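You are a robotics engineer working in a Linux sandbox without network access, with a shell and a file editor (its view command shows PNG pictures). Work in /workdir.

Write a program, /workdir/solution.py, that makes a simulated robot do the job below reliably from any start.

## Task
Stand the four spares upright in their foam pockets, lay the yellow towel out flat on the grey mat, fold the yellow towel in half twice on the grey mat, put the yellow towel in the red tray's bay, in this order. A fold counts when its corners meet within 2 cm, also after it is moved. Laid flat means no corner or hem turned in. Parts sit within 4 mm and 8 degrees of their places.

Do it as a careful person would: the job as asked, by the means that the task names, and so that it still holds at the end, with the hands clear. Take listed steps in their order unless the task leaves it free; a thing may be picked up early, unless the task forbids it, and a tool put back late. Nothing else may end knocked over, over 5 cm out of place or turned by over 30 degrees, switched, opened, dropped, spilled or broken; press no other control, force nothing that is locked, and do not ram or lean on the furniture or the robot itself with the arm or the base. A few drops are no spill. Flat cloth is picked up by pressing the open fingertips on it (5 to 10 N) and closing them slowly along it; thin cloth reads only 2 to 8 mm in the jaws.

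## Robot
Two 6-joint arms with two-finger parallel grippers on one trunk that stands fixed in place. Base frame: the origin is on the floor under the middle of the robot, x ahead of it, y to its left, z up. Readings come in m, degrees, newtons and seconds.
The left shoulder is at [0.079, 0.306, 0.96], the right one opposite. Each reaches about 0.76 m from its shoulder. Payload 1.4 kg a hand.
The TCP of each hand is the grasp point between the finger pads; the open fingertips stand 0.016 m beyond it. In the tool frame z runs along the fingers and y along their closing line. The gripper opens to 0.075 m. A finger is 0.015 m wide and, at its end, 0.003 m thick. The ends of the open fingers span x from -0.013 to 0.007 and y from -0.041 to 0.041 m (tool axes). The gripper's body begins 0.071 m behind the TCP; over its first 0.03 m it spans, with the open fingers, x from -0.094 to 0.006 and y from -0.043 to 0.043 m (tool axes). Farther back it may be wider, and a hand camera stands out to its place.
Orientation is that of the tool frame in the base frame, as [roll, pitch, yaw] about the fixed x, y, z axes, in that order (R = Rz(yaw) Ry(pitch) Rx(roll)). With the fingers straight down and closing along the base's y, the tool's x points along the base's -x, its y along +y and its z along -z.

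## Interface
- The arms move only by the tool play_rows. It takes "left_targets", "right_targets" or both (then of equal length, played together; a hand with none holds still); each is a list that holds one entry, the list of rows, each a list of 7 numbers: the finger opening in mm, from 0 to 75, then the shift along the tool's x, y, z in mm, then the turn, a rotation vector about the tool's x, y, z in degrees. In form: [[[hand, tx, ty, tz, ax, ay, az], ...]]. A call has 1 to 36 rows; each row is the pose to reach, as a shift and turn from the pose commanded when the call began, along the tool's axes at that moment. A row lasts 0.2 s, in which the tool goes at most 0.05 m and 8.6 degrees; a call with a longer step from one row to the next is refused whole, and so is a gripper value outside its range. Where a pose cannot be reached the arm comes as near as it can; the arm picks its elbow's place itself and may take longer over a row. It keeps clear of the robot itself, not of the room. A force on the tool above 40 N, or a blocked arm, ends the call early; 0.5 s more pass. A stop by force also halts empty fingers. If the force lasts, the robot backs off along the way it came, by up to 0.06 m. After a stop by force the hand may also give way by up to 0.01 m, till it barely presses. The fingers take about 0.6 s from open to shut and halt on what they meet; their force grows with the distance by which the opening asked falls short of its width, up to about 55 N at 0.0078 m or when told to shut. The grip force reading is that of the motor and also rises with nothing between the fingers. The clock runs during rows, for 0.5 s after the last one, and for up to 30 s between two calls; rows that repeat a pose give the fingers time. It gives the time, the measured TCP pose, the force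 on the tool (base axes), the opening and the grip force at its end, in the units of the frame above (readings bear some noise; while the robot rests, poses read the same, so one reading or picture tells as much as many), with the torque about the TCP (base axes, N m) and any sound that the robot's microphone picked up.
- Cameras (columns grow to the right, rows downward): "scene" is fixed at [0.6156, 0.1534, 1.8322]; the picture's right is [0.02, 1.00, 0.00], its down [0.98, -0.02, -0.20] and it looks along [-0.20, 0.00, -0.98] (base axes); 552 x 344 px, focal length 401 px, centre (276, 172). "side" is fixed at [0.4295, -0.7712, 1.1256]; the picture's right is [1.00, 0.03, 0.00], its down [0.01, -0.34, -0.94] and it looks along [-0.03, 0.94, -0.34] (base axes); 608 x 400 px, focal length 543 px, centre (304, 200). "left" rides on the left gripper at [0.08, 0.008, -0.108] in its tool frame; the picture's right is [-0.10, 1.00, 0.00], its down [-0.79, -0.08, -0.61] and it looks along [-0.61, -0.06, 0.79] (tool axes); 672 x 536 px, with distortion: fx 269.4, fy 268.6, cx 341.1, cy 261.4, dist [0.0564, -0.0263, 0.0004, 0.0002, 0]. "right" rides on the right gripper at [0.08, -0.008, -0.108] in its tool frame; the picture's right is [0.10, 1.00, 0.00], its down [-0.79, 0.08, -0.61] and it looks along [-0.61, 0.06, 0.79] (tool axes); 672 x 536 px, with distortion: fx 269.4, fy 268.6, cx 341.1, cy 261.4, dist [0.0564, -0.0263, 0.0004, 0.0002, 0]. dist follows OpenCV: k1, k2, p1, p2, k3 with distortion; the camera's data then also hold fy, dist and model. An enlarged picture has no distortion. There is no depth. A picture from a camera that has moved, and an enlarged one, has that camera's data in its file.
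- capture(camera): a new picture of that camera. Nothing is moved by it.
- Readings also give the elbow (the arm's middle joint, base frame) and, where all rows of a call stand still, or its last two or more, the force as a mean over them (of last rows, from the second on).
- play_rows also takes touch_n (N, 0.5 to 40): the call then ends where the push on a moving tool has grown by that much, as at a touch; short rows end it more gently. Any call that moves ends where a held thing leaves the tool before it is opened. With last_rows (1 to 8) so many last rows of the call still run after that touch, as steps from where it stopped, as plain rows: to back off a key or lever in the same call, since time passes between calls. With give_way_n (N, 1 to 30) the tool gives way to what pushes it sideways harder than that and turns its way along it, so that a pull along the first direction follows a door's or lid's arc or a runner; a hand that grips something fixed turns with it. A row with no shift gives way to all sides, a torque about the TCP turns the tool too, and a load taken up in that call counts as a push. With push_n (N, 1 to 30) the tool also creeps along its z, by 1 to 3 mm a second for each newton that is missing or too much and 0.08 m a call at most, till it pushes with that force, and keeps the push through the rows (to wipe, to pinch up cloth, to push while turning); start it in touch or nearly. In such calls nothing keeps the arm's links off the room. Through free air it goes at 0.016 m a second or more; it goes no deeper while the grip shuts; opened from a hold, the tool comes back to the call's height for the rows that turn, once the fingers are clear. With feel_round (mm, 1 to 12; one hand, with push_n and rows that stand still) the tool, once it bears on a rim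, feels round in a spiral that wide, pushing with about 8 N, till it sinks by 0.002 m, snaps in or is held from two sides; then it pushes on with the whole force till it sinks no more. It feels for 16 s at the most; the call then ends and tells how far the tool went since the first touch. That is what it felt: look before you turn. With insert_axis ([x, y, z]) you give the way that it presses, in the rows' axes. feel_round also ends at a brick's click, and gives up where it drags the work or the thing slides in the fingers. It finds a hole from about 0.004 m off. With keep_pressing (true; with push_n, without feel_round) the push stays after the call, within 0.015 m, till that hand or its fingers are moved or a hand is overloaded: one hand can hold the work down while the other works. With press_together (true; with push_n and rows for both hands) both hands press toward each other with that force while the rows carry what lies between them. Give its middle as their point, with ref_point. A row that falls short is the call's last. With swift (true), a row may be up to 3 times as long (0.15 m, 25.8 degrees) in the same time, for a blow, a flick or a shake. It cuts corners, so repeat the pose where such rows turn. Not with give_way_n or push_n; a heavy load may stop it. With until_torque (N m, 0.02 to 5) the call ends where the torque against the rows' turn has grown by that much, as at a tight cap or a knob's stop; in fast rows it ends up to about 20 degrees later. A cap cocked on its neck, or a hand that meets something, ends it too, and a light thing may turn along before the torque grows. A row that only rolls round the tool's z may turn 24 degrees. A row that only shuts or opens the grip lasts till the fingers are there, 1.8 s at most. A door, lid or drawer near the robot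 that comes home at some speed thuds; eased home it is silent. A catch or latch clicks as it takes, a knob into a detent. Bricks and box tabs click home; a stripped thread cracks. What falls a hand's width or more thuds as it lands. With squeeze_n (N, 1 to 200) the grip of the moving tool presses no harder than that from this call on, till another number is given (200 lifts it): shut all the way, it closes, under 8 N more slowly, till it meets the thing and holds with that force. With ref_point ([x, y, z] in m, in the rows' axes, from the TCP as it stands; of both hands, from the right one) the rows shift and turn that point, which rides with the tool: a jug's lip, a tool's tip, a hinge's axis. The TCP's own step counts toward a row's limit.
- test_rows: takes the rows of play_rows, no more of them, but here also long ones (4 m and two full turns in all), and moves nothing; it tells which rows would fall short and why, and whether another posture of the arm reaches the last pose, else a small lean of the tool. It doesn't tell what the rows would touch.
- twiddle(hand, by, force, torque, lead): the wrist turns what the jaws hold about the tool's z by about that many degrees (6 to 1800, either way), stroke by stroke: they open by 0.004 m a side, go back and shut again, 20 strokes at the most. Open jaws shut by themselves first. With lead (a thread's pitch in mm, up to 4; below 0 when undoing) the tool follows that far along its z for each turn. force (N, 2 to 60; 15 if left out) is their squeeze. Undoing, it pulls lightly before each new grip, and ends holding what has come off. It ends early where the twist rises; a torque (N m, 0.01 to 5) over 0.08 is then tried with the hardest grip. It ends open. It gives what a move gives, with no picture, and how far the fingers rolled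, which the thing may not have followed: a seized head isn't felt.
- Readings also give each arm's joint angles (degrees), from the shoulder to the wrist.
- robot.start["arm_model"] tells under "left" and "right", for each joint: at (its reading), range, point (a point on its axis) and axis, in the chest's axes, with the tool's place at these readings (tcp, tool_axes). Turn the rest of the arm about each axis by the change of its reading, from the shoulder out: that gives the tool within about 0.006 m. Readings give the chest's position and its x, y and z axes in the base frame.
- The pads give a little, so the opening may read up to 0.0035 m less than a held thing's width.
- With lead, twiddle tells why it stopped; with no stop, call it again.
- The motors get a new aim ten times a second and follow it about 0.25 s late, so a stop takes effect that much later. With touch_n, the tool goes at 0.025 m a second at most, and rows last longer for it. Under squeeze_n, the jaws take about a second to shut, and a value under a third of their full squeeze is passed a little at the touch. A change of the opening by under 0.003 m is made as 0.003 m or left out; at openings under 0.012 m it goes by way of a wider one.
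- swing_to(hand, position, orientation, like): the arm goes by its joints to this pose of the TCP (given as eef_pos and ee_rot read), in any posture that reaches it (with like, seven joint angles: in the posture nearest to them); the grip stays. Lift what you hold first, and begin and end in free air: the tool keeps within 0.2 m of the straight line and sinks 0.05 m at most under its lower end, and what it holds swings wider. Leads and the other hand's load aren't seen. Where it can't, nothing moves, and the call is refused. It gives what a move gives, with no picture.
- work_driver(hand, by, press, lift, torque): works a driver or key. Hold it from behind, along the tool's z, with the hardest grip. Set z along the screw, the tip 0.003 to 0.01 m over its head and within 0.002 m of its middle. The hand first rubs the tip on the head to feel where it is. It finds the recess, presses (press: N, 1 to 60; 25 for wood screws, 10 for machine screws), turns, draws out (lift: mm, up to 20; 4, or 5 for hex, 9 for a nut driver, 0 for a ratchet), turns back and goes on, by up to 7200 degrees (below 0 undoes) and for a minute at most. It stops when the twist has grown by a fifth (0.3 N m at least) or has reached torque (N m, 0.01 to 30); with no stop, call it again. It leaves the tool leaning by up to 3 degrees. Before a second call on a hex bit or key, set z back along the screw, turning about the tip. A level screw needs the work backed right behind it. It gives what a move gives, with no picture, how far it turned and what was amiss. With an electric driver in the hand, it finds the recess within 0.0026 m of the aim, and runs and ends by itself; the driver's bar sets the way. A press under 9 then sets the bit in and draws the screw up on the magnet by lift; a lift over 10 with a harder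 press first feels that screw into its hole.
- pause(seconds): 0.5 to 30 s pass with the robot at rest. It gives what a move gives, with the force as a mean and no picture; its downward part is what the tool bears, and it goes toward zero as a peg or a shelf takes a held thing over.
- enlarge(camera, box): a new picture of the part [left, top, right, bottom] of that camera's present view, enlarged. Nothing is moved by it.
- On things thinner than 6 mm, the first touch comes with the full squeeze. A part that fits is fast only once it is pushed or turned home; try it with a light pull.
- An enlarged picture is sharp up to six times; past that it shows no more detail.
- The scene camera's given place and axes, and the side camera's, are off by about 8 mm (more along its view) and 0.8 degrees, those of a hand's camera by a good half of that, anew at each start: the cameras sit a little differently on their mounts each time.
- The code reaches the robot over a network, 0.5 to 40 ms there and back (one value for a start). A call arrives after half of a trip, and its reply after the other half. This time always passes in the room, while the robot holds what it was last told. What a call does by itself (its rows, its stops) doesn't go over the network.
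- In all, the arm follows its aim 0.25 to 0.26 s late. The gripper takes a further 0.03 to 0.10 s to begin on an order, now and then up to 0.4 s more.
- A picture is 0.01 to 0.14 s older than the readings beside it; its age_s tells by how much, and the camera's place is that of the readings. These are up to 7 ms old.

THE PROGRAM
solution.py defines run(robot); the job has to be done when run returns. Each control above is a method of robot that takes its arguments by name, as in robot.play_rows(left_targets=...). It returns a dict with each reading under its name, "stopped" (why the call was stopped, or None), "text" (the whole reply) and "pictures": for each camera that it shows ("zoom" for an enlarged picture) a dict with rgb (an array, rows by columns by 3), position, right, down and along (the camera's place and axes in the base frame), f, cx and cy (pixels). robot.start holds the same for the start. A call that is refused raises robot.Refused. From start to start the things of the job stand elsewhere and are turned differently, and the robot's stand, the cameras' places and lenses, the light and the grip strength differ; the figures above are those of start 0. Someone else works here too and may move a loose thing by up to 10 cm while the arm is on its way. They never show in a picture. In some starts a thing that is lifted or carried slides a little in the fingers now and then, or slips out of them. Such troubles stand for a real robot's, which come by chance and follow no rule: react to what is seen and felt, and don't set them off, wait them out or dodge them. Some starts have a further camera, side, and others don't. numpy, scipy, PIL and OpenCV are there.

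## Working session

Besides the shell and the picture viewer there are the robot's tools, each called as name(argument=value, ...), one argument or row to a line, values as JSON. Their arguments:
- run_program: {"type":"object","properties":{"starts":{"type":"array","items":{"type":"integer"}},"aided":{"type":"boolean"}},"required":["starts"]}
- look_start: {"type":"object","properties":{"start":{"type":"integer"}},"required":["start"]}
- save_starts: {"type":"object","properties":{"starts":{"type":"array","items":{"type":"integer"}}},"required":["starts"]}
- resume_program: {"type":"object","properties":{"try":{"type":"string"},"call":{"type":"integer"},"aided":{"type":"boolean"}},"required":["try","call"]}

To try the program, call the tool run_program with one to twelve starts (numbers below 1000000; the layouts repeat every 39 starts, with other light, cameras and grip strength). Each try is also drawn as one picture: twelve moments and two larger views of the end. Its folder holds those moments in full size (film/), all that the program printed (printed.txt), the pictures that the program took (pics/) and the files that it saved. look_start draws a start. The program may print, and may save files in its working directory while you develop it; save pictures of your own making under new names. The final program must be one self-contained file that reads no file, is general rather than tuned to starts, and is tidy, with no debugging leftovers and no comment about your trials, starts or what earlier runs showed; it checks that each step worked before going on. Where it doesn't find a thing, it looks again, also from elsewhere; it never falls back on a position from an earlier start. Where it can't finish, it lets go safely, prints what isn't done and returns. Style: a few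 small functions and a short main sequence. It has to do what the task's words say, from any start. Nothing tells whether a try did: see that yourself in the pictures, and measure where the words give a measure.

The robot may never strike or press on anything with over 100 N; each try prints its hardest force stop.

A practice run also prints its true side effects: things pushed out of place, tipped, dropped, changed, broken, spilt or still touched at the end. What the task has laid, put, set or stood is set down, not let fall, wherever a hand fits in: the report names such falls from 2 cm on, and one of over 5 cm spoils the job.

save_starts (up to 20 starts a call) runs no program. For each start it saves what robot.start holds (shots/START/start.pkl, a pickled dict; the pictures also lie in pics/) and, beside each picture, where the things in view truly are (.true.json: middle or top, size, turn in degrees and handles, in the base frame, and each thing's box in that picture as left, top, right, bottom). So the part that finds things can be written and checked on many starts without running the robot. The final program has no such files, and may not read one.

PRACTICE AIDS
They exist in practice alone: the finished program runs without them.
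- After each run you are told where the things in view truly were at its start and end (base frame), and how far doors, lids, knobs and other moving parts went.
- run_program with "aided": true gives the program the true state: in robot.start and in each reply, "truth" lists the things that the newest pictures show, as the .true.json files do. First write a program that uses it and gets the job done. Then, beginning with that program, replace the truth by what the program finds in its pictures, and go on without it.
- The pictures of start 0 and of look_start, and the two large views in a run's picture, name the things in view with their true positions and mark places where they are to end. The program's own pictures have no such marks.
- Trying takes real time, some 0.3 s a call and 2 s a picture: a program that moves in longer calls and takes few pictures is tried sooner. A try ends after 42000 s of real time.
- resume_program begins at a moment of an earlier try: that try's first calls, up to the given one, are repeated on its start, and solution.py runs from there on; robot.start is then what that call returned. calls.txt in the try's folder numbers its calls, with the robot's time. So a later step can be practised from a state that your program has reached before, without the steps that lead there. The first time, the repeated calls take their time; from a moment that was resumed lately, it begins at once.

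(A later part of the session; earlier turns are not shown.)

View /workdir/v/a.png

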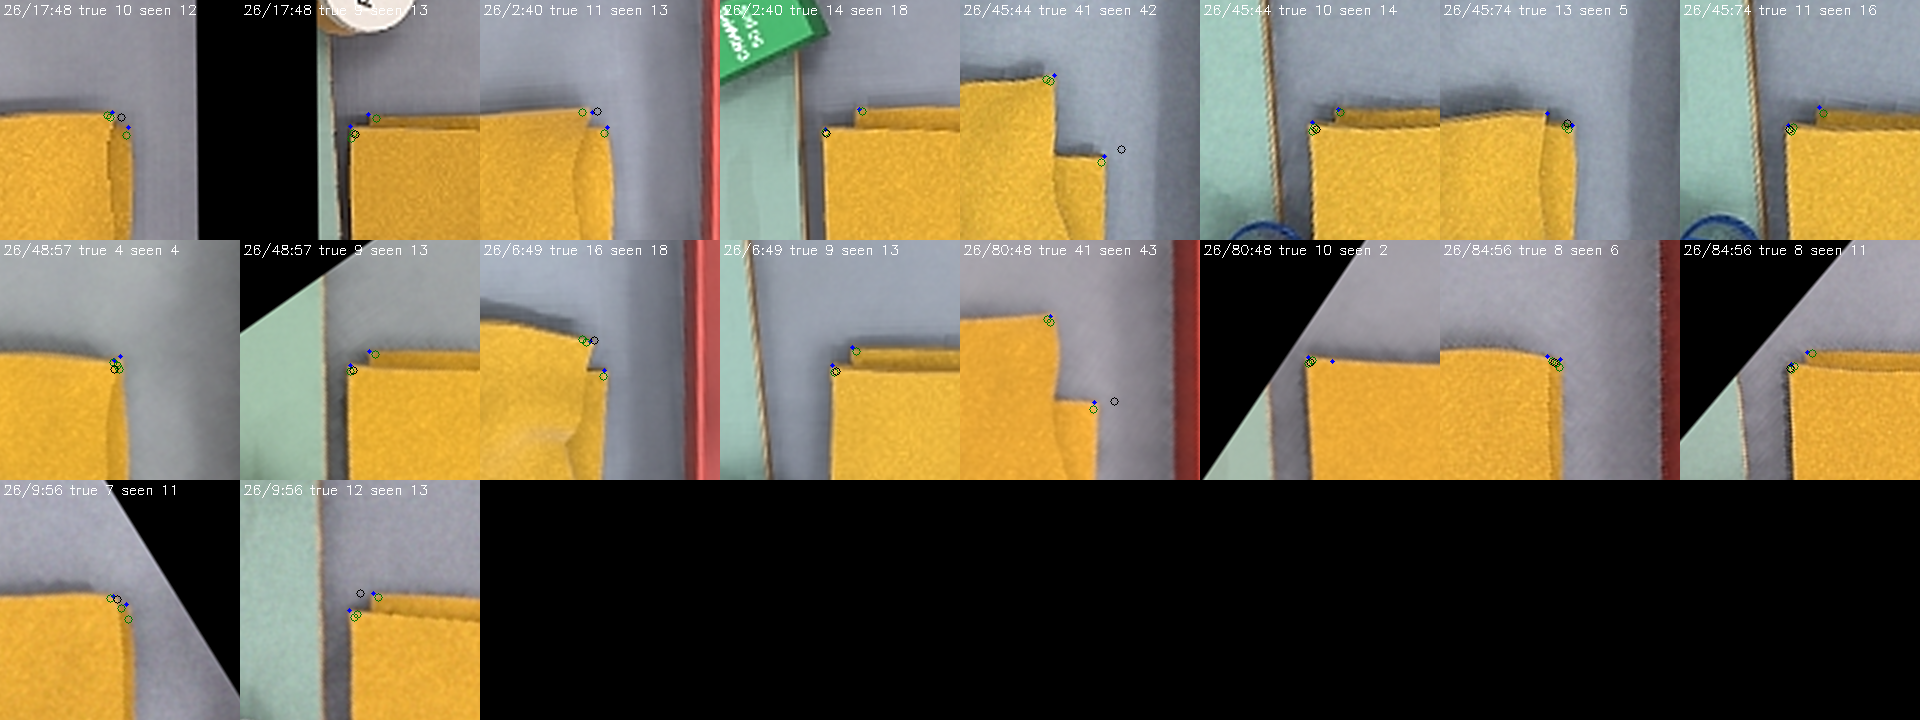

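```bash
cd /workdir && ls && ls src dev runs && wc -l src/*.py && cat solution.py && cat dev/aid.py
```

```text
dev
mont.py
pics
runs
shots
solution.py
src
start0
v
dev:
__pycache__
aid.py
an1.py
an2.py
an3.py
an4.py
an5.py
bundle.py
corner.py
crop.py
ctx.sh
exp_stow.py
fake.py
fl.sh
fl2.py
head.py
kin.py
lg.sh
lib.py
mot.py
old_towel.py
poses.pkl
show.py
src_012
src_013
src_015
src_017
src_018
src_021
src_023
src_025
src_026
t1.py
t10.py
t11.py
t12.py
t13.py
t14.py
t15.py
t16.py
t17.py
t18.py
t19.py
t2.py
t20.py
t21.py
t22.py
t23.py
t24.py
t25.py
t26.py
t27.py
t28.py
t29.py
t3.py
t30.py
t31.py
t32.py
t33.py
t34.py
t35.py
t36.py
t37.py
t38.py
t39.py
t4.py
t40.py
t41.py
t42.py
t43.py
t44.py
t45.py
t46.py
t47.py
t48.py
t49.py
t5.py
t6.py
t7.py
t8.py
t9.py
top.py
vis0.py
zoomv.py

runs:
003_start0
004_start0
005_start12
005_start19
005_start9
006_start0
006_start1
006_start14
006_start17
006_start2
006_start3
006_start4
006_start5
006_start6
006_start7
006_start8
006_start9
007_start1
007_start12
007_start19
007_start5
007_start9
008_start1
008_start12
008_start19
008_start3
008_start4
008_start9
009_start1
009_start11
009_start12
009_start14
009_start16
009_start19
009_start24
009_start3
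009_start4
009_start5
009_start6
009_start9
010_start12
010_start19
010_start5
010_start9
011_start0
011_start16
011_start17
011_start6
012_start14
012_start16
012_start17
012_start19
012_start2
012_start6
012_start7
012_start9
013_start13
013_start14
013_start16
013_start17
013_start19
013_start2
013_start21
013_start22
013_start3
013_start6
013_start7
013_start9
014_start9
015_start0
015_start1
015_start12
015_start13
015_start14
015_start19
015_start2
015_start21
015_start22
015_start3
015_start5
015_start9
016_start1
016_start12
016_start14
016_start19
016_start2
016_start9
017_start0
017_start1
017_start10
017_start16
017_start19
017_start2
017_start22
017_start3
017_start4
017_start6
017_start7
017_start9
018_start0
018_start1
018_start13
018_start14
018_start16
018_start17
018_start19
018_start2
018_start4
018_start6
018_start7
018_start9
019_start1
020_start16
021_start16
022_start16
023_start16
024_start0
024_start1
024_start10
024_start12
024_start14
024_start17
024_start2
024_start3
024_start5
024_start6
024_start7
024_start9
026_start12
026_start13
026_start17
026_start2
026_start41
026_start45
026_start48
026_start51
026_start6
026_start80
026_start84
026_start9

src:
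a_base.py
b_sight.py
c_arm.py
d_room.py
e_spare_sight.py
f_spare_plans.py
g_spare_moves.py
h_outline.py
i_cloth.py
j_towel.py
k_folds.py
l_main.py
   128 src/a_base.py
   220 src/b_sight.py
   357 src/c_arm.py
    65 src/d_room.py
   186 src/e_spare_sight.py
   136 src/f_spare_plans.py
   262 src/g_spare_moves.py
   103 src/h_outline.py
   197 src/i_cloth.py
   183 src/j_towel.py
   120 src/k_folds.py
    98 src/l_main.py
  2055 total
import glob, traceback
for _f in sorted(glob.glob('/workdir/src/[a-z]_*.py'))+['/workdir/dev/aid.py']: exec(compile(open(_f).read(),_f,'exec'))
def run(robot):
    global LIMIT
    LIMIT=420
    V=[dict(inset2=a,swing2=b,aside2=c) for a,b,c in ((.018,0,-.008),(.045,0,0),(.068,0,0),(.018,.05,-.004),(.045,.025,0),(.068,0,0),(.045,0,0),(.018,.05,-.004),(.068,0,0),(.032,.035,-.002),(.045,0,0),(.068,0,0))]
    k=[2,41,80,6,45,84,9,48,12,51,17,13].index(which(robot)); VARIANTS[:]=V[k-1:]+V[:k-1] if k else V[-1:]+V[:-1]
    note('WALL',time.ctime(),k,P)
    rig=Rig(robot)
    try:
        rig.get_bearings(); survey(rig)
        while put_towel_away(rig) is True: note('RESULT True',rig.t)
    except Exception: note('END',traceback.format_exc())
    note('END',rig.t,time.ctime())
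LOOKS=False
def which(robot):
    import glob,json
    p=robot.start['pictures']; f=p.get('scene',p.get('zoom'))['position']
    for d in glob.glob('/workdir/shots/*/pics/000_scene.json'):
        if np.allclose(json.load(open(d))['position'],f,atol=1e-4): return int(d.split('/')[3])
def to_bench(rig,P):
    M=np.array(rig.truth['grey mat']['top']); return rig.bench.mat.centre+(np.array(P)-M)@rig.bench.mat.axes.T
def report(rig,o):
    b=o.box(); s=f"box {(b.size*1000).round()} at {((b.centre-rig.bench.mat.centre)[:2]*1000).round()} yaw {np.degrees(b.yaw):.1f} area {o.area/np.prod(TOWEL_SIZE):.3f}"
    t=getattr(rig,'truth',{}).get('yellow towel')
    if t:
        C=to_bench(rig,t['own_corners']); s+=f" TRUE {np.round((C-rig.bench.mat.centre)*1000).astype(int).tolist()} open {t['lies_open']} d01,12,23,30,02,13={[round(1000*norm((C[i]-C[j])[:2])) for i,j in ((0,1),(1,2),(2,3),(3,0),(0,2),(1,3))]}"
    note('TOWEL',rig.kept,rig.t,s)
def rel(rig,p): return np.round((p-rig.bench.mat.centre)*1000).astype(int).tolist()
def glance(rig,tag):
    rig.call('enlarge',camera='scene',box=[0,0,*rig.scene['rgb'].shape[1::-1]])
    t=getattr(rig,'truth',{}).get('yellow towel')
    if t: note('GLANCE',tag,rig.t,rel(rig,to_bench(rig,t['own_corners'])),{h:(rel(rig,a.pose[0]),a.width) for h,a in rig.arm.items() if a.opening==0})
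def true_part(rig,name):
    t=rig.truth[name]; return to_bench(rig,t['centre']),t
LIMIT=600; TRIALS=4; MIN_TRIALS=1; RNG=np.random.default_rng(); P=dict(gap=.007,press=7.0,push=3.0,scoop=.44,loose=.001,tab1=.018,shear=.004,short1={'left':-.003,'right':.007},away=((.004,.007),(.008,.016),(.016,.035),(.016,.06)),wide=.03,tolerance=.016,reach1=.235,arch1=((.2,.5),(.5,.48),(.78,.3),(.93,.15)),lean1=.5,end1=.011,
  inset2=.062,tab2=.030,short2=.015,aside2=0.007,reach2=.33,arch2=((.2,.3),(.5,.5),(.75,.38),(.93,.14)),lean2=.95,end2=.019,
  inset3=.028,tab3=.040,undo=.005,lean3=.78,goal3=0.008,lifting=((.2,.36),(.45,.8),(.55,1.38)),laying=((.95,1.38),(.95,1.05),(.85,.88),(.5,.58),(.1,.24),(0,.12)),pat=.024,patn=4.0,under=.012,excess=.022,fill=.86)
TN={'crimp box':'crimp box','flux jar':'flux jar','solder reel':'small solder reel','capacitor':'white run capacitor'}
def tell(rig,tag,spare=None):
    for s in [spare] if spare else rig.spares:
        t=getattr(rig,'truth',{}).get(TN[s.name]); line=f"{tag} {s.name} t={rig.t} "
        if s.pose: line+=f"at {s.pose[0].round(3)} tilt {np.degrees(tilt(s.pose[1][:,2])):.1f} seat {((s.pose[0]-s.seat(rig.bench.foam.pose)[0])*1000).round(1)} {s.seated}"
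        else: line+='NOT FOUND'
        if t and 'grey mat' in rig.truth:
            c=to_bench(rig,t['centre']); line+=f" | true tilt {t['tilt']} foot {t['foot_top_z'][0]}"
            line+=f" err {((s.pose[0]+s.pose[1][:,2]*(.003 if s.name=='capacitor' else 0)-c)*1000).round(1)}" if s.pose else f" at {c}"
        note('SPARE',line)
def trial_report(move,foam,toe,way,before,n):
    s,a=move.spare,move.arm; off,R=compose(inverse(s.seat(foam)),s.pose); w=move.target[1]@unit(toe); t=getattr(move.rig,'truth',{}).get(TN[s.name],{})
    note('TRIAL',s.name.split()[-1],'ok' if s.is_sunk(foam) else 'BAD',f"true {t.get('foot_top_z',[0])[0]} {t.get('tilt')} sq {s.squeeze} dirtool {np.degrees(bearing(a.pose[1].T@w)):.0f} dirout {np.degrees((bearing(w)-bearing(a.pose[0]-a.base)+np.pi)%(2*np.pi)-np.pi):.0f} n {n} dz {1000*(a.pose[0]-way[-1][0])[2]:.1f} off {(off*1000).round(1)} tilt {np.degrees(tilt(R[:,2])):.1f} yaw {np.degrees(np.arcsin(R[0,1])):.1f} slip {np.degrees(norm(angle_of(before[1].T@move.grasp[1])[:2])):.1f}")
def revive(robot,run,n):
    """A rig for a resumed try, from the n-th kept view of that run."""
    k=pickle.load(open(glob.glob(f'/workdir/runs/{run}/v{n:03d}_*.pkl')[0],'rb')); now=robot.start; r=copy.copy(robot)
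    class R:
        start=pickle.load(open(f"/workdir/shots/{run.split('start')[1]}/start.pkl",'rb'))
        def __getattr__(s,name): return getattr(robot,name)
    rig=Rig(R()); B=rig.bench=Bench.__new__(Bench); B.eye=k['bench']['eye']; rig.kept=n; rig.truth=k['truth']; rig.t=k['t']
    for name in ('mat','tray','board'): setattr(B,name,Rect(*k['bench'][name]))
    v=View(rig.scene,B.eye); B.grey=v.find_grey(B.mat.centre,0.42)
    for h,a in rig.arm.items():
        a.error=k['arms'][h]['error']; a.true=Chain(a.start,h,a.error[:12]); a.doubt=spread([.005]*6,[.002]*3,[.002]*3,[.0005]*3,[.002]*3)
    rig.call('pause',seconds=0.5)
    for h,a in rig.arm.items():
        p,Rm=a.command=raised(a.reading,0.005); a.opening=a.width
        rig.call('swing_to',hand=h,position=(p-FINGERTIP*Rm[:,2]).tolist(),like=a.angles,orientation=Rotation.from_matrix(Rm).as_euler('xyz',degrees=True).tolist()); a.aim=a.pose; a.q_seen=a.q
    rig.terrain=Terrain(B,rig.spares); return rig
VARIANTS=[]
def inspect(rig,last,outline):
    t=getattr(rig,'truth',{}).get('yellow towel')
    if t and last in (fold_away,fold_across,turn_bundle,stow):
        C=to_bench(rig,t['own_corners']); D=[norm((a-b)[:2]) for a,b in itertools.combinations(C,2)]
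        note('SPREAD',last.__name__,rig.kept,[round(1000*d) for d in sorted(D)][:2 if max(D)>.15 else 6],{k:P[k] for k in (VARIANTS[0] if VARIANTS else ())})
    if last is fold_away and VARIANTS: VARIANTS.append(VARIANTS.pop(0)); P.update(VARIANTS[0])
def measured(rig,corner,layers,seen,points):
    t=getattr(rig,'truth',{}).get('yellow towel'); true=None
    if t:
        C=sorted(to_bench(rig,t['own_corners']),key=lambda p:norm(p-corner))[:layers]; true=round(1000*max(norm((a-b)[:2]) for a in C for b in C))
    note('MISFIT',rig.kept,layers,'true',true,'seen',round(1000*seen),'with covered',round(1000*max(norm((p-q)[:2]) for p in points for q in points)),rel(rig,np.array(points)))
```

```bash
cd /workdir && cat src/a_base.py src/b_sight.py src/c_arm.py
```

```text
"""Stands four spares in their foam pockets, then spreads, folds and stows the yellow towel."""
import contextlib
import copy
import functools
import itertools

import cv2
import numpy as np
from scipy import ndimage
from scipy.optimize import lsq_linear
from scipy.spatial.transform import Rotation
import pickle, time  #dbg
LOG = []  #dbg
def note(*words):  #dbg
    if not LOG: LOG.append(open('log.txt', 'a', buffering=1)); np.set_printoptions(precision=4, suppress=True, linewidth=220)  #dbg
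    print(*words, file=LOG[0])  #dbg

HANDS = ("left", "right")
SIDE, OTHER = {"left": 1, "right": -1}, {"left": "right", "right": "left"}
X, Y, Z = np.eye(3)

# Sizes in metres.
TABLE, TABLE_SIZE, TABLE_SHIFT = 0.735, (0.58, 1.2), 0.05
MAT_SIZE = (0.45, 0.70)
TRAY_SIZE, TRAY_RIM = (0.36, 0.23), TABLE + 0.030
BAY_SIZE, BAY_SHIFT, BAY_FLOOR = (0.27, 0.224), 0.042, TABLE + 0.004
FOAM_SIZE, FOAM_SHIFT, FOAM_TOP, POCKET_FLOOR = (0.084, 0.224), -0.135, TABLE + 0.020, TABLE + 0.006
BOARD_SIZE, BOARD_TOP = (0.32, 0.13), TABLE + 0.009
DECK_SIZE, DECK_TOP, TRAVEL = (0.35, 0.88), 0.865, 0.91
FINGERTIP = 0.016


class Trouble(Exception):
    """A step could not be done."""


# ---------------------------------------------------------------- geometry

def norm(v):
    return float(np.linalg.norm(v))


def first(items):
    return items[0]


def unit(v):
    return np.asarray(v, float) / max(norm(v), 1e-9)


def turn(vector):
    return cv2.Rodrigues(np.asarray(vector, float))[0]


def angle_of(R):
    return Rotation.from_matrix(R).as_rotvec()


def aligned(a, b):
    """The least turn that brings direction a to direction b."""
    return turn(unit(np.cross(a, b)) * np.arctan2(norm(np.cross(a, b)), a @ b))


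def heading(yaw):
    return np.array([np.cos(yaw), np.sin(yaw), 0.0])


def bearing(v):
    return float(np.arctan2(v[1], v[0]))


def at_height(p, z):
    return np.array([p[0], p[1], z], float)


def tilt(axis):
    return float(np.arccos(np.clip(axis[2], -1, 1)))


def compose(a, b):
    """Pose b, which is given in the frame of pose a, in the base frame."""
    return a[0] + a[1] @ b[0], a[1] @ b[1]


def inverse(pose):
    return -pose[1].T @ pose[0], pose[1].T


def placed(pose, points):
    return pose[0] + points @ pose[1].T


def raised(pose, height):
    return pose[0] + height * Z, pose[1]


def shifted(pose, change, pivot):
    """A pose moved by change[:3] and turned about the pivot by change[3:]."""
    Q = turn(change[3:])
    return pivot + change[:3] + Q @ (pose[0] - pivot), Q @ pose[1]


def hand_down(closing, pitch=0.0):
    """The tool with its fingers down and closing along a level line, pitched about that line."""
    y = unit(at_height(closing, 0))
    return turn(-y * pitch) @ np.c_[np.cross(y, -Z), y, -Z]


class Rect:
    """A level rectangle; its first axis points along yaw."""

    def __init__(self, centre, yaw, size):
        self.centre, self.yaw, self.size = np.array(centre, float), yaw, np.array(size, float)
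        self.axes = turn(Z * yaw)
        self.pose = self.centre, self.axes

    def point(self, a, b, up=0.0):
        return self.centre + self.axes @ [a, b, up]

    def local(self, points):
        return (np.asarray(points) - self.centre) @ self.axes

    def outside(self, points):
        """How far points lie beyond the outline; negative inside."""
        return (np.abs(self.local(points)[..., :2]) - self.size / 2).max(-1)

    def corners(self):
        return np.array([self.point(*self.size * signs / 2) for signs in ((-1, -1), (1, -1), (1, 1), (-1, 1))])


# ---------------------------------------------------------------- pictures

GREY, DARK, WHITE, WOOD, RED, PALE, YELLOW, AMBER, GREEN, NAVY, BLUE, UNSEEN = (1 << i for i in range(12))
DULL, ANY = GREY | DARK | WHITE, UNSEEN - 1


class View:
    """A picture with its camera, and a colour class for each pixel."""

    def __init__(self, picture, pose=None):
        self.picture, self.rgb = picture, picture["rgb"].astype(np.float32)
        self.pose = pose or self.stated_pose(picture)
        self.focal = np.array([picture["f"], picture.get("fy", picture["f"])])
        self.middle = np.array([picture["cx"], picture["cy"]]) - 0.5
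        self.dist = np.array(picture.get("dist", np.zeros(5)), float)
        self.limit = np.array(self.rgb.shape[1::-1]) - 1

    @staticmethod
    def stated_pose(picture):
        u, _, v = np.linalg.svd(np.c_[picture["right"], picture["down"], picture["along"]])
        return np.array(picture["position"], float), u @ v

    def project(self, points, pose=None):
        eye, R = pose or self.pose
        P = (np.asarray(points, float) - eye) @ R
        flat = np.clip(P[..., :2] / np.maximum(P[..., 2:], 1e-6), -3, 3)
        x, y = flat[..., 0], flat[..., 1]
        r = np.minimum(x * x + y * y, 2.8)
        k1, k2, p1, p2, _ = self.dist
        g = 1 + k1 * r + k2 * r * r
        bent = [x * g + 2 * p1 * x * y + p2 * (r + 2 * x * x), y * g + p1 * (r + 2 * y * y) + 2 * p2 * x * y]
        return np.stack(bent, -1) * self.focal + self.middle

    def rays(self, pixels):
        K = np.array([[self.focal[0], 0, self.middle[0]], [0, self.focal[1], self.middle[1]], [0, 0, 1]])
        flat = cv2.undistortPoints(np.asarray(pixels, float).reshape(-1, 1, 2), K, self.dist).reshape(-1, 2)
        return np.c_[flat, np.ones(len(flat))] @ self.pose[1].T

    def on_level(self, pixels, z):
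        rays = self.rays(pixels)
        return self.pose[0] + rays * ((z - self.pose[0][2]) / rays[:, 2])[:, None]

    def holds(self, pixels, margin=0):
        return ((pixels >= margin) & (pixels <= self.limit - margin)).all(-1)

    def sample(self, image, pixels):
        at = np.asarray(pixels, np.float32)
        grid = at.reshape(-1, at.shape[-2], 2)
        values = cv2.remap(image, grid[..., 0], grid[..., 1], cv2.INTER_LINEAR, borderMode=cv2.BORDER_REPLICATE)
        return values.reshape(at.shape[:-1] + image.shape[2:])

    def classes_at(self, pixels):
        i = np.clip(np.rint(pixels), 0, self.limit).astype(int)
        return np.where(self.holds(pixels), self.classes[i[..., 1], i[..., 0]], UNSEEN)

    def tones(self):
        light = np.log(cv2.GaussianBlur(self.rgb, (0, 0), 0.8) + 4)
        return np.dstack([light[..., 0] - light[..., 1], light[..., 2] - light[..., 1], light[..., 1]])

    def find_grey(self, centre, size):
        """The tone of the mat, which is sought in a square round the centre."""
        pixels = self.project(level_grid(centre, (size, size), 0.016).reshape(-1, 3))
        seen = self.sample(self.tones(), pixels)[self.holds(pixels)]
        seen = seen[(np.abs(seen[:, 0] + 0.06) < 0.15) & (seen[:, 1] > -0.08) & (seen[:, 1] < 0.4)]
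        if len(seen) < 10:
            raise Trouble("the mat is not in view")
        return np.median(seen[seen[:, 2] > np.percentile(seen[:, 2], 90) - 0.45], 0)

    def classify(self, grey):
        """Sorts the pixels by their colour relative to that of the mat."""
        self.grey, self.tone = grey, self.tones() - np.float32(grey)
        red, blue, bright = self.tone.transpose(2, 0, 1)
        rules = {RED: (red > 0.5) & (blue > -0.5) & (bright + red > -1.2), YELLOW: (blue < -0.6) & (red > 0.05),
                 AMBER: (blue < -0.47) & (red > 0.25), GREEN: (red < -0.45) & (blue < -0.25),
                 BLUE: (blue > 0.3) & (blue + 0.55 * red > 0.21) | (blue > 0.42),
                 NAVY: (blue > 0.18) & (red < -0.13), DARK: bright < -0.8, PALE: (red < -0.06) & (blue < -0.05),
                 WOOD: (blue < -0.19) & (red > 0.04), WHITE: (blue < 0.25 * (bright - 0.3).clip(-0.2)) & (red < 0.14)}
        self.classes = np.select(list(rules.values()), list(rules), GREY).astype(np.int16)
        return self

    def edge_offsets(self, pixels, normals, inner, outer, reach):
        """How far along each normal the picture changes from the inner colours to the outer ones.

        Where these are the same, it has to get brighter."""
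        steps = np.arange(-reach - 4, reach + 5)
        probes = pixels[:, None] + steps[None, :, None] * normals[:, None]
        classes, colours = self.classes_at(probes), self.sample(self.rgb, probes)
        before, after = classes & inner[:, None] > 0, classes & outer[:, None] > 0
        slope = np.zeros(classes.shape)
        slope[:, 1:-1] = np.linalg.norm(colours[:, 2:] - colours[:, :-2], axis=2)
        score = slope / (1 + (steps / (0.7 * reach + 1)) ** 2)
        score[:, 4:-4] *= before[:, 1:-7] & before[:, 2:-6] & after[:, 6:-2] & after[:, 7:-1]
        score[:, 1:-1] *= (inner != outer)[:, None] | (colours[:, 2:, 1] > colours[:, :-2, 1])
        rows, peak = np.arange(len(pixels)), score[:, 4:-4].argmax(1) + 4
        a, b, c = (slope[rows, peak + k] for k in (-1, 0, 1))
        return steps[peak] + np.clip(0.5 * (a - c) / np.minimum(a - 2 * b + c, -1e-3), -1, 1), score[rows, peak] > 3


def level_grid(centre, size, step):
    a, b = (np.arange(-s / 2, s / 2 + 1e-6, step) for s in size)
    return centre + np.stack(np.meshgrid(a, b, [0], indexing="ij"), -1)[:, :, 0]


def outline(rect, inner, outer, eye=None, heights=(TABLE,) * 4, step=0.008):
    """Edge samples of a rectangle: rows of point, step to the next, inner and outer colours.

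    With an eye, the sides that face it are taken at these heights."""
    rows, corners = [], rect.corners()
    for a, b, height in zip(corners, np.roll(corners, -1, 0), heights):
        points = np.linspace(a, b, round(norm(b - a) / step + 0.1))[1:-1]
        if eye is not None and (eye - a) @ np.cross(b - a, Z) > 0:
            points[:, 2] = height
        rows.append(np.c_[points, np.tile([*(points[1] - points[0]), inner, outer], (len(points), 1))])
    return np.vstack(rows)


def tray_edges(tray, eye, step=0.008):
    foam = Rect(at_height(tray.point(FOAM_SHIFT, 0), FOAM_TOP), tray.yaw, FOAM_SIZE)
    return np.vstack([outline(tray, RED, DULL | WOOD, eye, step=step),
                      outline(foam, DULL, RED, eye, (TRAY_RIM, BAY_FLOOR, TRAY_RIM, TRAY_RIM), step)])


def fit_edges(view, model, prior, reaches):
    """Finds the parameters with which model(parameters), a camera pose and edge samples, fits the view.

    Returns them with their covariance and the indices of the samples that agree."""
    x, stiffness = np.zeros(len(prior)), np.linalg.inv(prior)
    for reach in reaches:
        pose, edges = model(x)
        pixels = view.project(edges[:, :3], pose)
        along = view.project(edges[:, :3] + 0.1 * edges[:, 3:6], pose) - pixels
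        normals = along[:, ::-1] * [-1, 1] / np.linalg.norm(along, axis=1, keepdims=True).clip(1e-9)
        offsets, found = view.edge_offsets(pixels, normals, *edges[:, 6:].T.astype(int), reach)
        nudged = (model(x + d) for d in np.eye(len(x)) * 1e-6)
        moves = [((view.project(e[:, :3], p) - pixels) * normals).sum(1) / 1e-6 for p, e in nudged]
        misfit, J, step = -offsets[found], np.transpose(moves)[found], np.zeros(len(x))
        for share in (0.5, 0.35, 0.25, 0.18, 0.18):
            error, scale = misfit + J @ step, max(0.6, reach * share)
            weight = 1 / (2 * scale * (1 + (error / scale) ** 2)) ** 2
            H = J.T @ (J * weight[:, None]) + stiffness
            step -= np.linalg.solve(H, J.T @ (weight * error) + stiffness @ (x + step))
        x = x + step
    return x, np.linalg.inv(H), np.flatnonzero(found)[np.abs(misfit + J @ step) < 0.4 * reach]


def spread(*sigmas):
    return np.diag(np.hstack(sigmas).astype(float) ** 2)


def find_rect(view, size, z, own, around):
    """The rectangle of this size, in front of the robot, that best holds its own colours within the others."""
    step, rim = 0.005, 7
    centre = np.array([0.45, 0.1, z])
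    cells = np.rint(np.array(size) / step).astype(int)
    best = -np.inf, None
    for yaw in np.radians(np.arange(-87, 91, 3)):
        grid = centre + level_grid(np.zeros(3), (1.4, 1.4), step) @ turn(Z * yaw).T
        classes = view.classes_at(view.project(grid))
        score = ((classes & own > 0).astype(np.float32) - (classes & around > 0)) * (grid[..., 0] > 0.17)
        inside, ringed = (cv2.boxFilter(score, -1, tuple((cells + k)[::-1].tolist()), normalize=False,
                                        borderType=cv2.BORDER_CONSTANT) for k in (0, 2 * rim))
        total = inside - (ringed - inside).clip(0) - 0.7 * (ringed - inside).clip(max=0)
        peak = np.unravel_index(total.argmax(), total.shape)
        if total[peak] > best[0]:
            best = total[peak], Rect(grid[peak], yaw, size)
    return best[1]


class Bench:
    """Where the mat, the tray and the board lie, and where the scene camera truly is."""

    def __init__(self, picture):
        view = View(picture)
        view.classify(view.find_grey([0.45, 0.1, TABLE], 0.5))
        self.mat = find_rect(view, MAT_SIZE, TABLE, GREY, WOOD)
        self.grey = view.classify(view.find_grey(self.mat.centre, 0.42)).grey
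        self.eye = view.pose
        self.find_loose(view)
        self.refine(view, camera=1.0)

    def follow(self, view):
        """Finds the tray and the board anew if a scene view no longer shows them where they were."""
        strange = [np.mean(view.classes_at(view.project(placed(rect.pose, level_grid(0 * Z, rect.size, 0.01))))
                           & (WOOD | GREY) > 0) for rect in (self.bay, self.board)]
        if strange[0] > 0.1 or strange[1] > 0.15:
            note("MOVED", strange)  #dbg
            self.find_loose(view)
        self.refine(view, camera=0.01)

    def find_loose(self, view):
        self.tray = find_rect(view, TRAY_SIZE, TRAY_RIM, RED, GREY | WOOD)
        self.board = find_rect(view, BOARD_SIZE, BOARD_TOP, PALE, GREY | WOOD)

    @property
    def foam(self):
        return Rect(at_height(self.tray.point(FOAM_SHIFT, 0), FOAM_TOP), self.tray.yaw, FOAM_SIZE)

    @property
    def bay(self):
        return Rect(at_height(self.tray.point(BAY_SHIFT, 0), BAY_FLOOR), self.tray.yaw, BAY_SIZE)

    def edges(self, eye, rects=None):
        mat, tray, board = rects or (self.mat, self.tray, self.board)
        return np.vstack([outline(mat, DULL, WOOD), outline(board, PALE | WHITE, GREY | DARK | WOOD),
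                          tray_edges(tray, eye)])

    def refine(self, view, camera):
        def guess(x):
            rects = [Rect(r.centre + [a, b, 0], r.yaw + c, r.size)
                     for r, (a, b, c) in zip((self.mat, self.tray, self.board), x[6:].reshape(3, 3))]
            return shifted(self.eye, x[:6], self.eye[0]), rects

        def model(x):
            pose, rects = guess(x)
            return pose, self.edges(self.eye[0], rects)

        prior = spread([0.01 * camera] * 3, [0.014 * camera] * 3, [0.02, 0.02, 0.05] * 3)
        self.eye, (self.mat, self.tray, self.board) = guess(fit_edges(view, model, prior, (12, 8, 5, 3, 3))[0])


# ---------------------------------------------------------------- arms

JOINTS = [0, 1, 3, 4, 5, 6]
BACKLASH = np.radians([0.22, 0.0, 0.0, 0.2, 0.0, 0.47])
SLACK = np.radians([0.3, 1.32, 0.95, 0.8, 0.5, 0.5]) + BACKLASH  # how far a joint trails its command
< truncated lines 356-449 >
...       told = np.clip(q + lag + self.strain + self.sag, *(self.stated.range + [[0.01], [-0.01]]))
            poses.append(self.stated.pose(told)[0])
        self.lag, self.play = lag, BACKLASH * np.clip(lag / SLACK, -1, 1)
        return poses

    def row(self, pose, opening):
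        (p0, R0), (p, R) = self.command, pose
        shift = R0.T @ (p - p0 - FINGERTIP * (R - R0)[:, 2])
        return np.r_[opening * 1000, shift * 1000, np.degrees(angle_of(R0.T @ R))].tolist()

    def camera(self, picture):
        """The camera's believed pose, and how it depends on the errors."""
        (eye, axes), (p, R) = View.stated_pose(picture), self.reading
        mount = R.T @ (eye - p), R.T @ axes
        mount = shifted(mount, self.error[12:], mount[0])
        (p, R), J = self.true.pose(self.q)
        eye = p + R @ mount[0]
        slopes = np.c_[lever(eye - p) @ J, lever(eye - self.base), np.kron(np.eye(2), R)]
        return (eye, R @ mount[1]), slopes

    def finger_offset(self, pictures):
        """How far from their stated place, in tool axes, the pictures show the ends of the open fingers."""
        view, (p, R) = View(pictures[-1]), self.reading
        light = cv2.GaussianBlur(np.float32([picture["rgb"] for picture in pictures]).max((0, 3)), (0, 0), 0.5)
        ends = np.array([p + R @ [0.007, side * (self.width / 2 + 0.0015), 0] for side in (-1, 1)])
        patch, found = np.stack(np.meshgrid(np.arange(-30, 30, 0.25), np.arange(-26, 36, 0.25)), -1), []
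        for pixel in view.project(ends):
            values = view.sample(light, pixel + patch)
            blobs = ndimage.label(values < np.percentile(values, [4, 50]).mean())[0]
            rows, columns = np.nonzero(blobs == np.bincount(blobs[-1], blobs[-1] > 0).argmax())
            found.append(pixel + [patch[0, columns[rows < rows.min() + 6], 0].mean(), patch[rows.min(), 0, 1]])
        a, b = view.rays(found)
        depths = np.linalg.lstsq(np.c_[-a, b], ends[1] - ends[0], rcond=None)[0]
        return R.T @ (view.pose[0] + np.c_[a, b] @ depths / 2 - ends.mean(0))

    def learn_fingers(self, offset):
        slopes = np.c_[np.zeros((3, 12)), -lever(np.array([-0.075, 0, 0.124]))[:3]]
        left_over = spread([0.0006] * 3)
        self.learn(slopes, slopes @ self.doubt @ slopes.T + left_over, offset - slopes @ self.error, left_over)

    def learn(self, slopes, prior, change, left_over):
        """Kalman update from a fit that began with this prior and ended at change with left_over doubt."""
        gain = self.doubt @ slopes.T @ np.linalg.inv(prior)
        self.error = self.error + gain @ change
        self.doubt = self.doubt - gain @ (prior - left_over) @ gain.T
        self.true = Chain(self.start, self.hand, self.error[:12])
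        self.pose = self.true.pose(self.q)[0]


def lever(arm):
    """How a small shift and turn about a pivot move a point at this distance from it."""
    return np.block([[np.eye(3), np.cross(np.eye(3), arm).T], [np.zeros((3, 3)), np.eye(3)]])


def between(a, b, share):
    return a[0] + (b[0] - a[0]) * share, a[1] @ turn(angle_of(a[1].T @ b[1]) * share)


def around(base, a, b, share):
    """A point on the way from a to b, which is straight except where it would pass close to the base."""
    p = a + (b - a) * share
    out, least = at_height(p - base, 0), min(0.22, norm((a - base)[:2]), norm((b - base)[:2]))
    return p + unit(out) * max(0.0, least - norm(out))


def rows_needed(a, b):
    return max(norm(b[0] - a[0]) / 0.046, norm(angle_of(a[1].T @ b[1])) / 0.146)


class Rig:
    """The robot: moves both arms in the frame of the bench, and takes located pictures."""

    def __init__(self, robot):
        self.robot, self.t = robot, 0.0
        self.arm = {hand: Arm(robot.start, hand) for hand in HANDS}
        self.scene = robot.start["pictures"]["scene"]
        self.bench, self.terrain, self.spares, self.missed = None, None, make_spares(), []

    def call(self, control, **arguments):
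        try:
            reply = getattr(self.robot, control)(**arguments)
        except self.robot.Refused as refusal:
            raise Trouble(f"the robot refused {control}: {refusal}") from refusal
        if "left_eef_pos" in reply:
            for arm in self.arm.values():
                arm.read(reply)
                if reply.get("stopped"):
                    arm.command, arm.strain = arm.reading, np.zeros(6)
        self.last = reply  #dbg
        self.t = reply.get("t", self.t)
        if "truth" in reply: self.truth = {**getattr(self, "truth", {}), **{t["name"]: t for t in reply["truth"]}}  #dbg
        return reply

    def play(self, paths, openings=None, forces=None, **options):
        """Follows joint paths of equal length."""
        count = len(next(iter(paths.values())))
        plans, rows = {}, {hand: [] for hand in paths}
        for hand, path in paths.items():
            arm = self.arm[hand]
            push = np.broadcast_to((forces or {}).get(hand, 0.0), (count, 3))
            plans[hand] = [arm.command] + arm.commands(path, push)
            arm.aim = arm.true.pose(path[-1])[0]
        for i in range(count):
            parts = int(max(rows_needed(*plan[i:i + 2]) for plan in plans.values())) + 1
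            for hand, plan in plans.items():
                opening = openings[hand][i] if openings else self.arm[hand].opening
                rows[hand] += [(between(*plan[i:i + 2], (k + 1) / parts), opening) for k in range(parts)]
        while rows[hand]:
            turned = [max(norm(self.arm[h].row(*rows[h][k])[4:]) for h in rows) for k in range(len(rows[hand]))]
            length = min(36, np.argmax(np.r_[turned, 180] > 165))
            self.send({h: r[:length] for h, r in rows.items()}, **options)
            rows = {h: r[length:] for h, r in rows.items()}
        for hand in paths: a = self.arm[hand]; note(f"   t={self.t} {hand} p={a.pose[0]} e={np.round((a.pose[0] - a.aim[0]) * 1000, 1)} r={np.degrees(angle_of(a.pose[1] @ a.aim[1].T)).round(1)} tilt={np.degrees(tilt(-a.pose[1][:, 2])):.0f} F={a.force} w={a.width} g={a.squeeze} dq={np.degrees(a.q - paths[hand][-1]).round(1)}")  #dbg

    def send(self, rows, **options):
        """Plays one call of poses with openings, and makes sure that it ran to its end."""
        targets = {hand + "_targets": [[self.arm[hand].row(*row) for row in rows[hand]]] for hand in rows}
        reply = self.call("play_rows", **targets, **options)
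        short = any("out of reach" in key for key in reply)
        for hand, (*_, (pose, opening)) in rows.items():
            self.arm[hand].opening = opening
            if short:
                self.regain(hand)
            elif not reply["stopped"]:
                self.arm[hand].command = pose
        if short or reply["stopped"]:
            note("SHORT" if short else "STOP", self.t, reply["stopped"], [v for k, v in reply.items() if "out of reach" in k])  #dbg
            raise Trouble("a move was stopped" if reply["stopped"] else "an arm cannot go there")

    def regain(self, hand):
        """Commands a hand to where it is, since a call that fell short leaves its last command unknown."""
        arm = self.arm[hand]
        p, R = arm.command = raised(arm.reading, 0.004)
        arm.strain, angles = np.zeros(6), Rotation.from_matrix(R).as_euler("xyz", degrees=True)
        with contextlib.suppress(Trouble):
            self.call("swing_to", hand=hand, position=(p - FINGERTIP * R[:, 2]).tolist(), orientation=angles.tolist(),
                      like=arm.angles)

    def move(self, ways, step=0.04, swing=False, opening=None, **options):
        """Takes each hand through its poses: along straight lines, or round its base with swing."""
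        ways = {hand: way if isinstance(way, list) else [way] for hand, way in ways.items()}
        paths = {hand: [self.arm[hand].q] for hand in ways}
        legs = list(zip(*ways.values()))
        for goals in legs:
            ends = {}
            for hand, goal in zip(ways, goals):
                chain = self.arm[hand].true
                ends[hand] = [(q, chain.pose(q)[0]) for q in (paths[hand][-1], chain.solve(goal))]
            length = max(max(norm(b[0] - a[0]) / step, np.abs(q1 - q0).max() / 0.14)
                         for (q0, a), (q1, b) in ends.values())
            shares = np.linspace(0, 1, int(length) + 2)[1:]
            if goals is legs[-1] and length * step > 0.012:
                shares = np.r_[shares[:-1], 1 - shares[0] * np.array([0.4, 0.12, 0])]
            for hand, ((q0, a), (q1, b)) in ends.items():
                chain = self.arm[hand].true
                for share in shares:
                    q, p = q0 + (q1 - q0) * share, a[0] + (b[0] - a[0]) * share
                    if swing:
                        p = around(self.arm[hand].base, a[0], b[0], share)
                    paths[hand].append(chain.solve((p, chain.pose(q)[0][1]), q, chain.safe))
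        for hand in ways if opening is not None else ():
            self.arm[hand].opening = opening
        self.play({hand: path[1:] for hand, path in paths.items()}, **options)

    def travel(self, goals, height=TRAVEL, **options):
        """Goes up to a safe height, across, and down to the goals."""
        ways = {}
        for hand, (p, R) in goals.items():
            here, turned = self.arm[hand].pose
            ways[hand] = [(at_height(here, max(here[2], height)), turned), (at_height(p, max(p[2], height)), R), (p, R)]
        legs = [k for k in range(3) if k == 1 or any(
            norm(way[k][0] - (way[1][0] if k else self.arm[hand].pose[0])) > 0.005 for hand, way in ways.items())]
        self.move({hand: [way[k] for k in legs] for hand, way in ways.items()}, 0.045, swing=True, **options)

    def settle(self, goals, tolerance=0.0015, tries=2):
        """Repeats the move until the hands have got there."""
        for _ in range(tries):
            off = {hand: goal for hand, goal in goals.items() if norm(self.arm[hand].pose[0] - goal[0]) > tolerance}
            if not off:
                return
            self.move(off)

    def lift(self, hands, height, **options):
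        self.move({h: (self.arm[h].pose[0] + height * Z, self.arm[h].aim[1]) for h in hands}, **options)

    def grip(self, hands, opening, **options):
        targets = {hand + "_targets": [[[opening * 1000] + [0.0] * 6]] for hand in hands}
        self.call("play_rows", **targets, **options)
        for hand in hands:
            self.arm[hand].opening = opening
        note("   grip", self.t, [(self.arm[h].width, self.arm[h].squeeze) for h in hands], self.last["stopped"])  #dbg

    def park(self, hands=HANDS):
        """Swings the hands aside, out of the scene camera's view of the bench."""
        ways = {}
        for hand in hands:
            out = heading({"left": 1.33, "right": -0.26}[hand])
            goal = at_height(self.arm[hand].base + 0.22 * out, 0.98)
            if norm(self.arm[hand].pose[0] - goal) > 0.02:
                ways[hand] = goal, hand_down(np.cross(Z, out))
        if ways:
            self.travel(ways)

    def look(self, hand):
        """A picture from a hand, located on the bench by its edges; this also corrects the arm's model."""
        arm = self.arm[hand]
        picture = self.call("capture", camera=hand)["pictures"][hand]
        drift = min(1.0, np.abs(arm.q - arm.q_seen).max() / 0.5)
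        arm.doubt, arm.q_seen = arm.doubt + drift * spread([0.004] * 6, [0.001] * 3, [0] * 9), arm.q
        pose, slopes = arm.camera(picture)
        prior = slopes @ arm.doubt @ slopes.T + spread([0.0005] * 3, [0.002] * 3)
        view, edges = View(picture, pose), self.bench.edges(pose[0])
        arm.grey = view.classify(view.find_grey(self.bench.mat.centre, 0.42) if arm.grey is None else arm.grey).grey
        reaches = (48, 32, 20, 12, 6, 3) if np.trace(prior[3:, 3:]) > 0.03 ** 2 else (16, 10, 6, 3)
        change, left_over, agreeing = fit_edges(view, lambda x: (shifted(pose, x, pose[0]), edges), prior, reaches)
        before = arm.pose  #dbg
        if len(agreeing) >= 20:
            arm.learn(slopes, prior, change, left_over)
            view.pose = shifted(pose, change, pose[0])
        note("   look", hand, len(agreeing), "d", ((arm.pose[0] - before[0]) * 1000).round(1), np.degrees(change[3:]).round(1), "sd", (np.sqrt(np.diag(left_over))[:3] * 1000).round(1))  #dbg
        self.keep(picture, view, hand)  #dbg
        return view

    def get_bearings(self):
        """Finds the bench, and from above it where each hand and its fingertips truly are."""
        self.park()
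        self.bench = Bench(self.call("capture", camera="scene")["pictures"]["scene"])
        pictures = {hand: [] for hand in HANDS}
        for ahead, aside, up, twist in ((-0.1, 0.16, 0.2, 0.3), (-0.05, 0.15, 0.13, -0.3), (-0.08, 0.15, 0.11, 0.1)):
            middle = self.bench.mat.centre + [ahead, -0.03, up]
            self.move({h: (middle + SIDE[h] * aside * Y, hand_down(heading(np.pi / 2 - SIDE[h] * twist)))
                       for h in HANDS}, 0.045, swing=True, opening=0.075)
            for hand in HANDS:
                pictures[hand].append(self.look(hand).picture)
        for hand, arm in self.arm.items():
            arm.learn_fingers(arm.finger_offset(pictures[hand]))
            note("FINGERS", hand, (arm.finger_offset(pictures[hand]) * 1000).round(1))  #dbg

    def enlarge(self, camera, view, centre, radius):
        """An enlarged picture of what a camera, located by this view, sees around a point."""
        pixels = view.project(centre + radius * np.r_[view.pose[1].T[:2], -view.pose[1].T[:2]])
        box = np.clip([pixels.min(0), pixels.max(0)], 0, view.limit + 1).round().astype(int)
        if (box[1] - box[0]).min() < 10:
            raise Trouble("a place is out of the camera's view")
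        picture = self.call("enlarge", camera=camera, box=box.ravel().tolist())["pictures"]["zoom"]
        pose = view.pose[0], view.pose[1] @ View.stated_pose(view.picture)[1].T @ View.stated_pose(picture)[1]
        closer = View(picture, pose).classify(self.bench.grey if camera == "scene" else view.grey)
        self.keep(picture, closer, "zoom" if camera == "scene" else "near")  #dbg
        return closer

    def overview(self, centre, radius):
        return self.enlarge("scene", View(self.scene, self.bench.eye), centre, radius)

    def keep(self, picture, view, tag):  #dbg
        self.kept = getattr(self, "kept", 0) + 1  #dbg
        pickle.dump(dict(picture=picture, pose=view.pose, grey=view.grey, spares={s.name: s.pose for s in self.spares}, bench=dict(eye=self.bench.eye, **{n: (r.centre, r.yaw, r.size) for n, r in vars(self.bench).items() if isinstance(r, Rect)}), t=self.t, truth=getattr(self, "truth", None), arms={h: dict(pose=a.pose, reading=a.reading, width=a.width, error=a.error) for h, a in self.arm.items()}), open(f"v{self.kept:03d}_{tag}.pkl", "wb"))  #dbg
        note("   view", self.kept, tag)  #dbg
```

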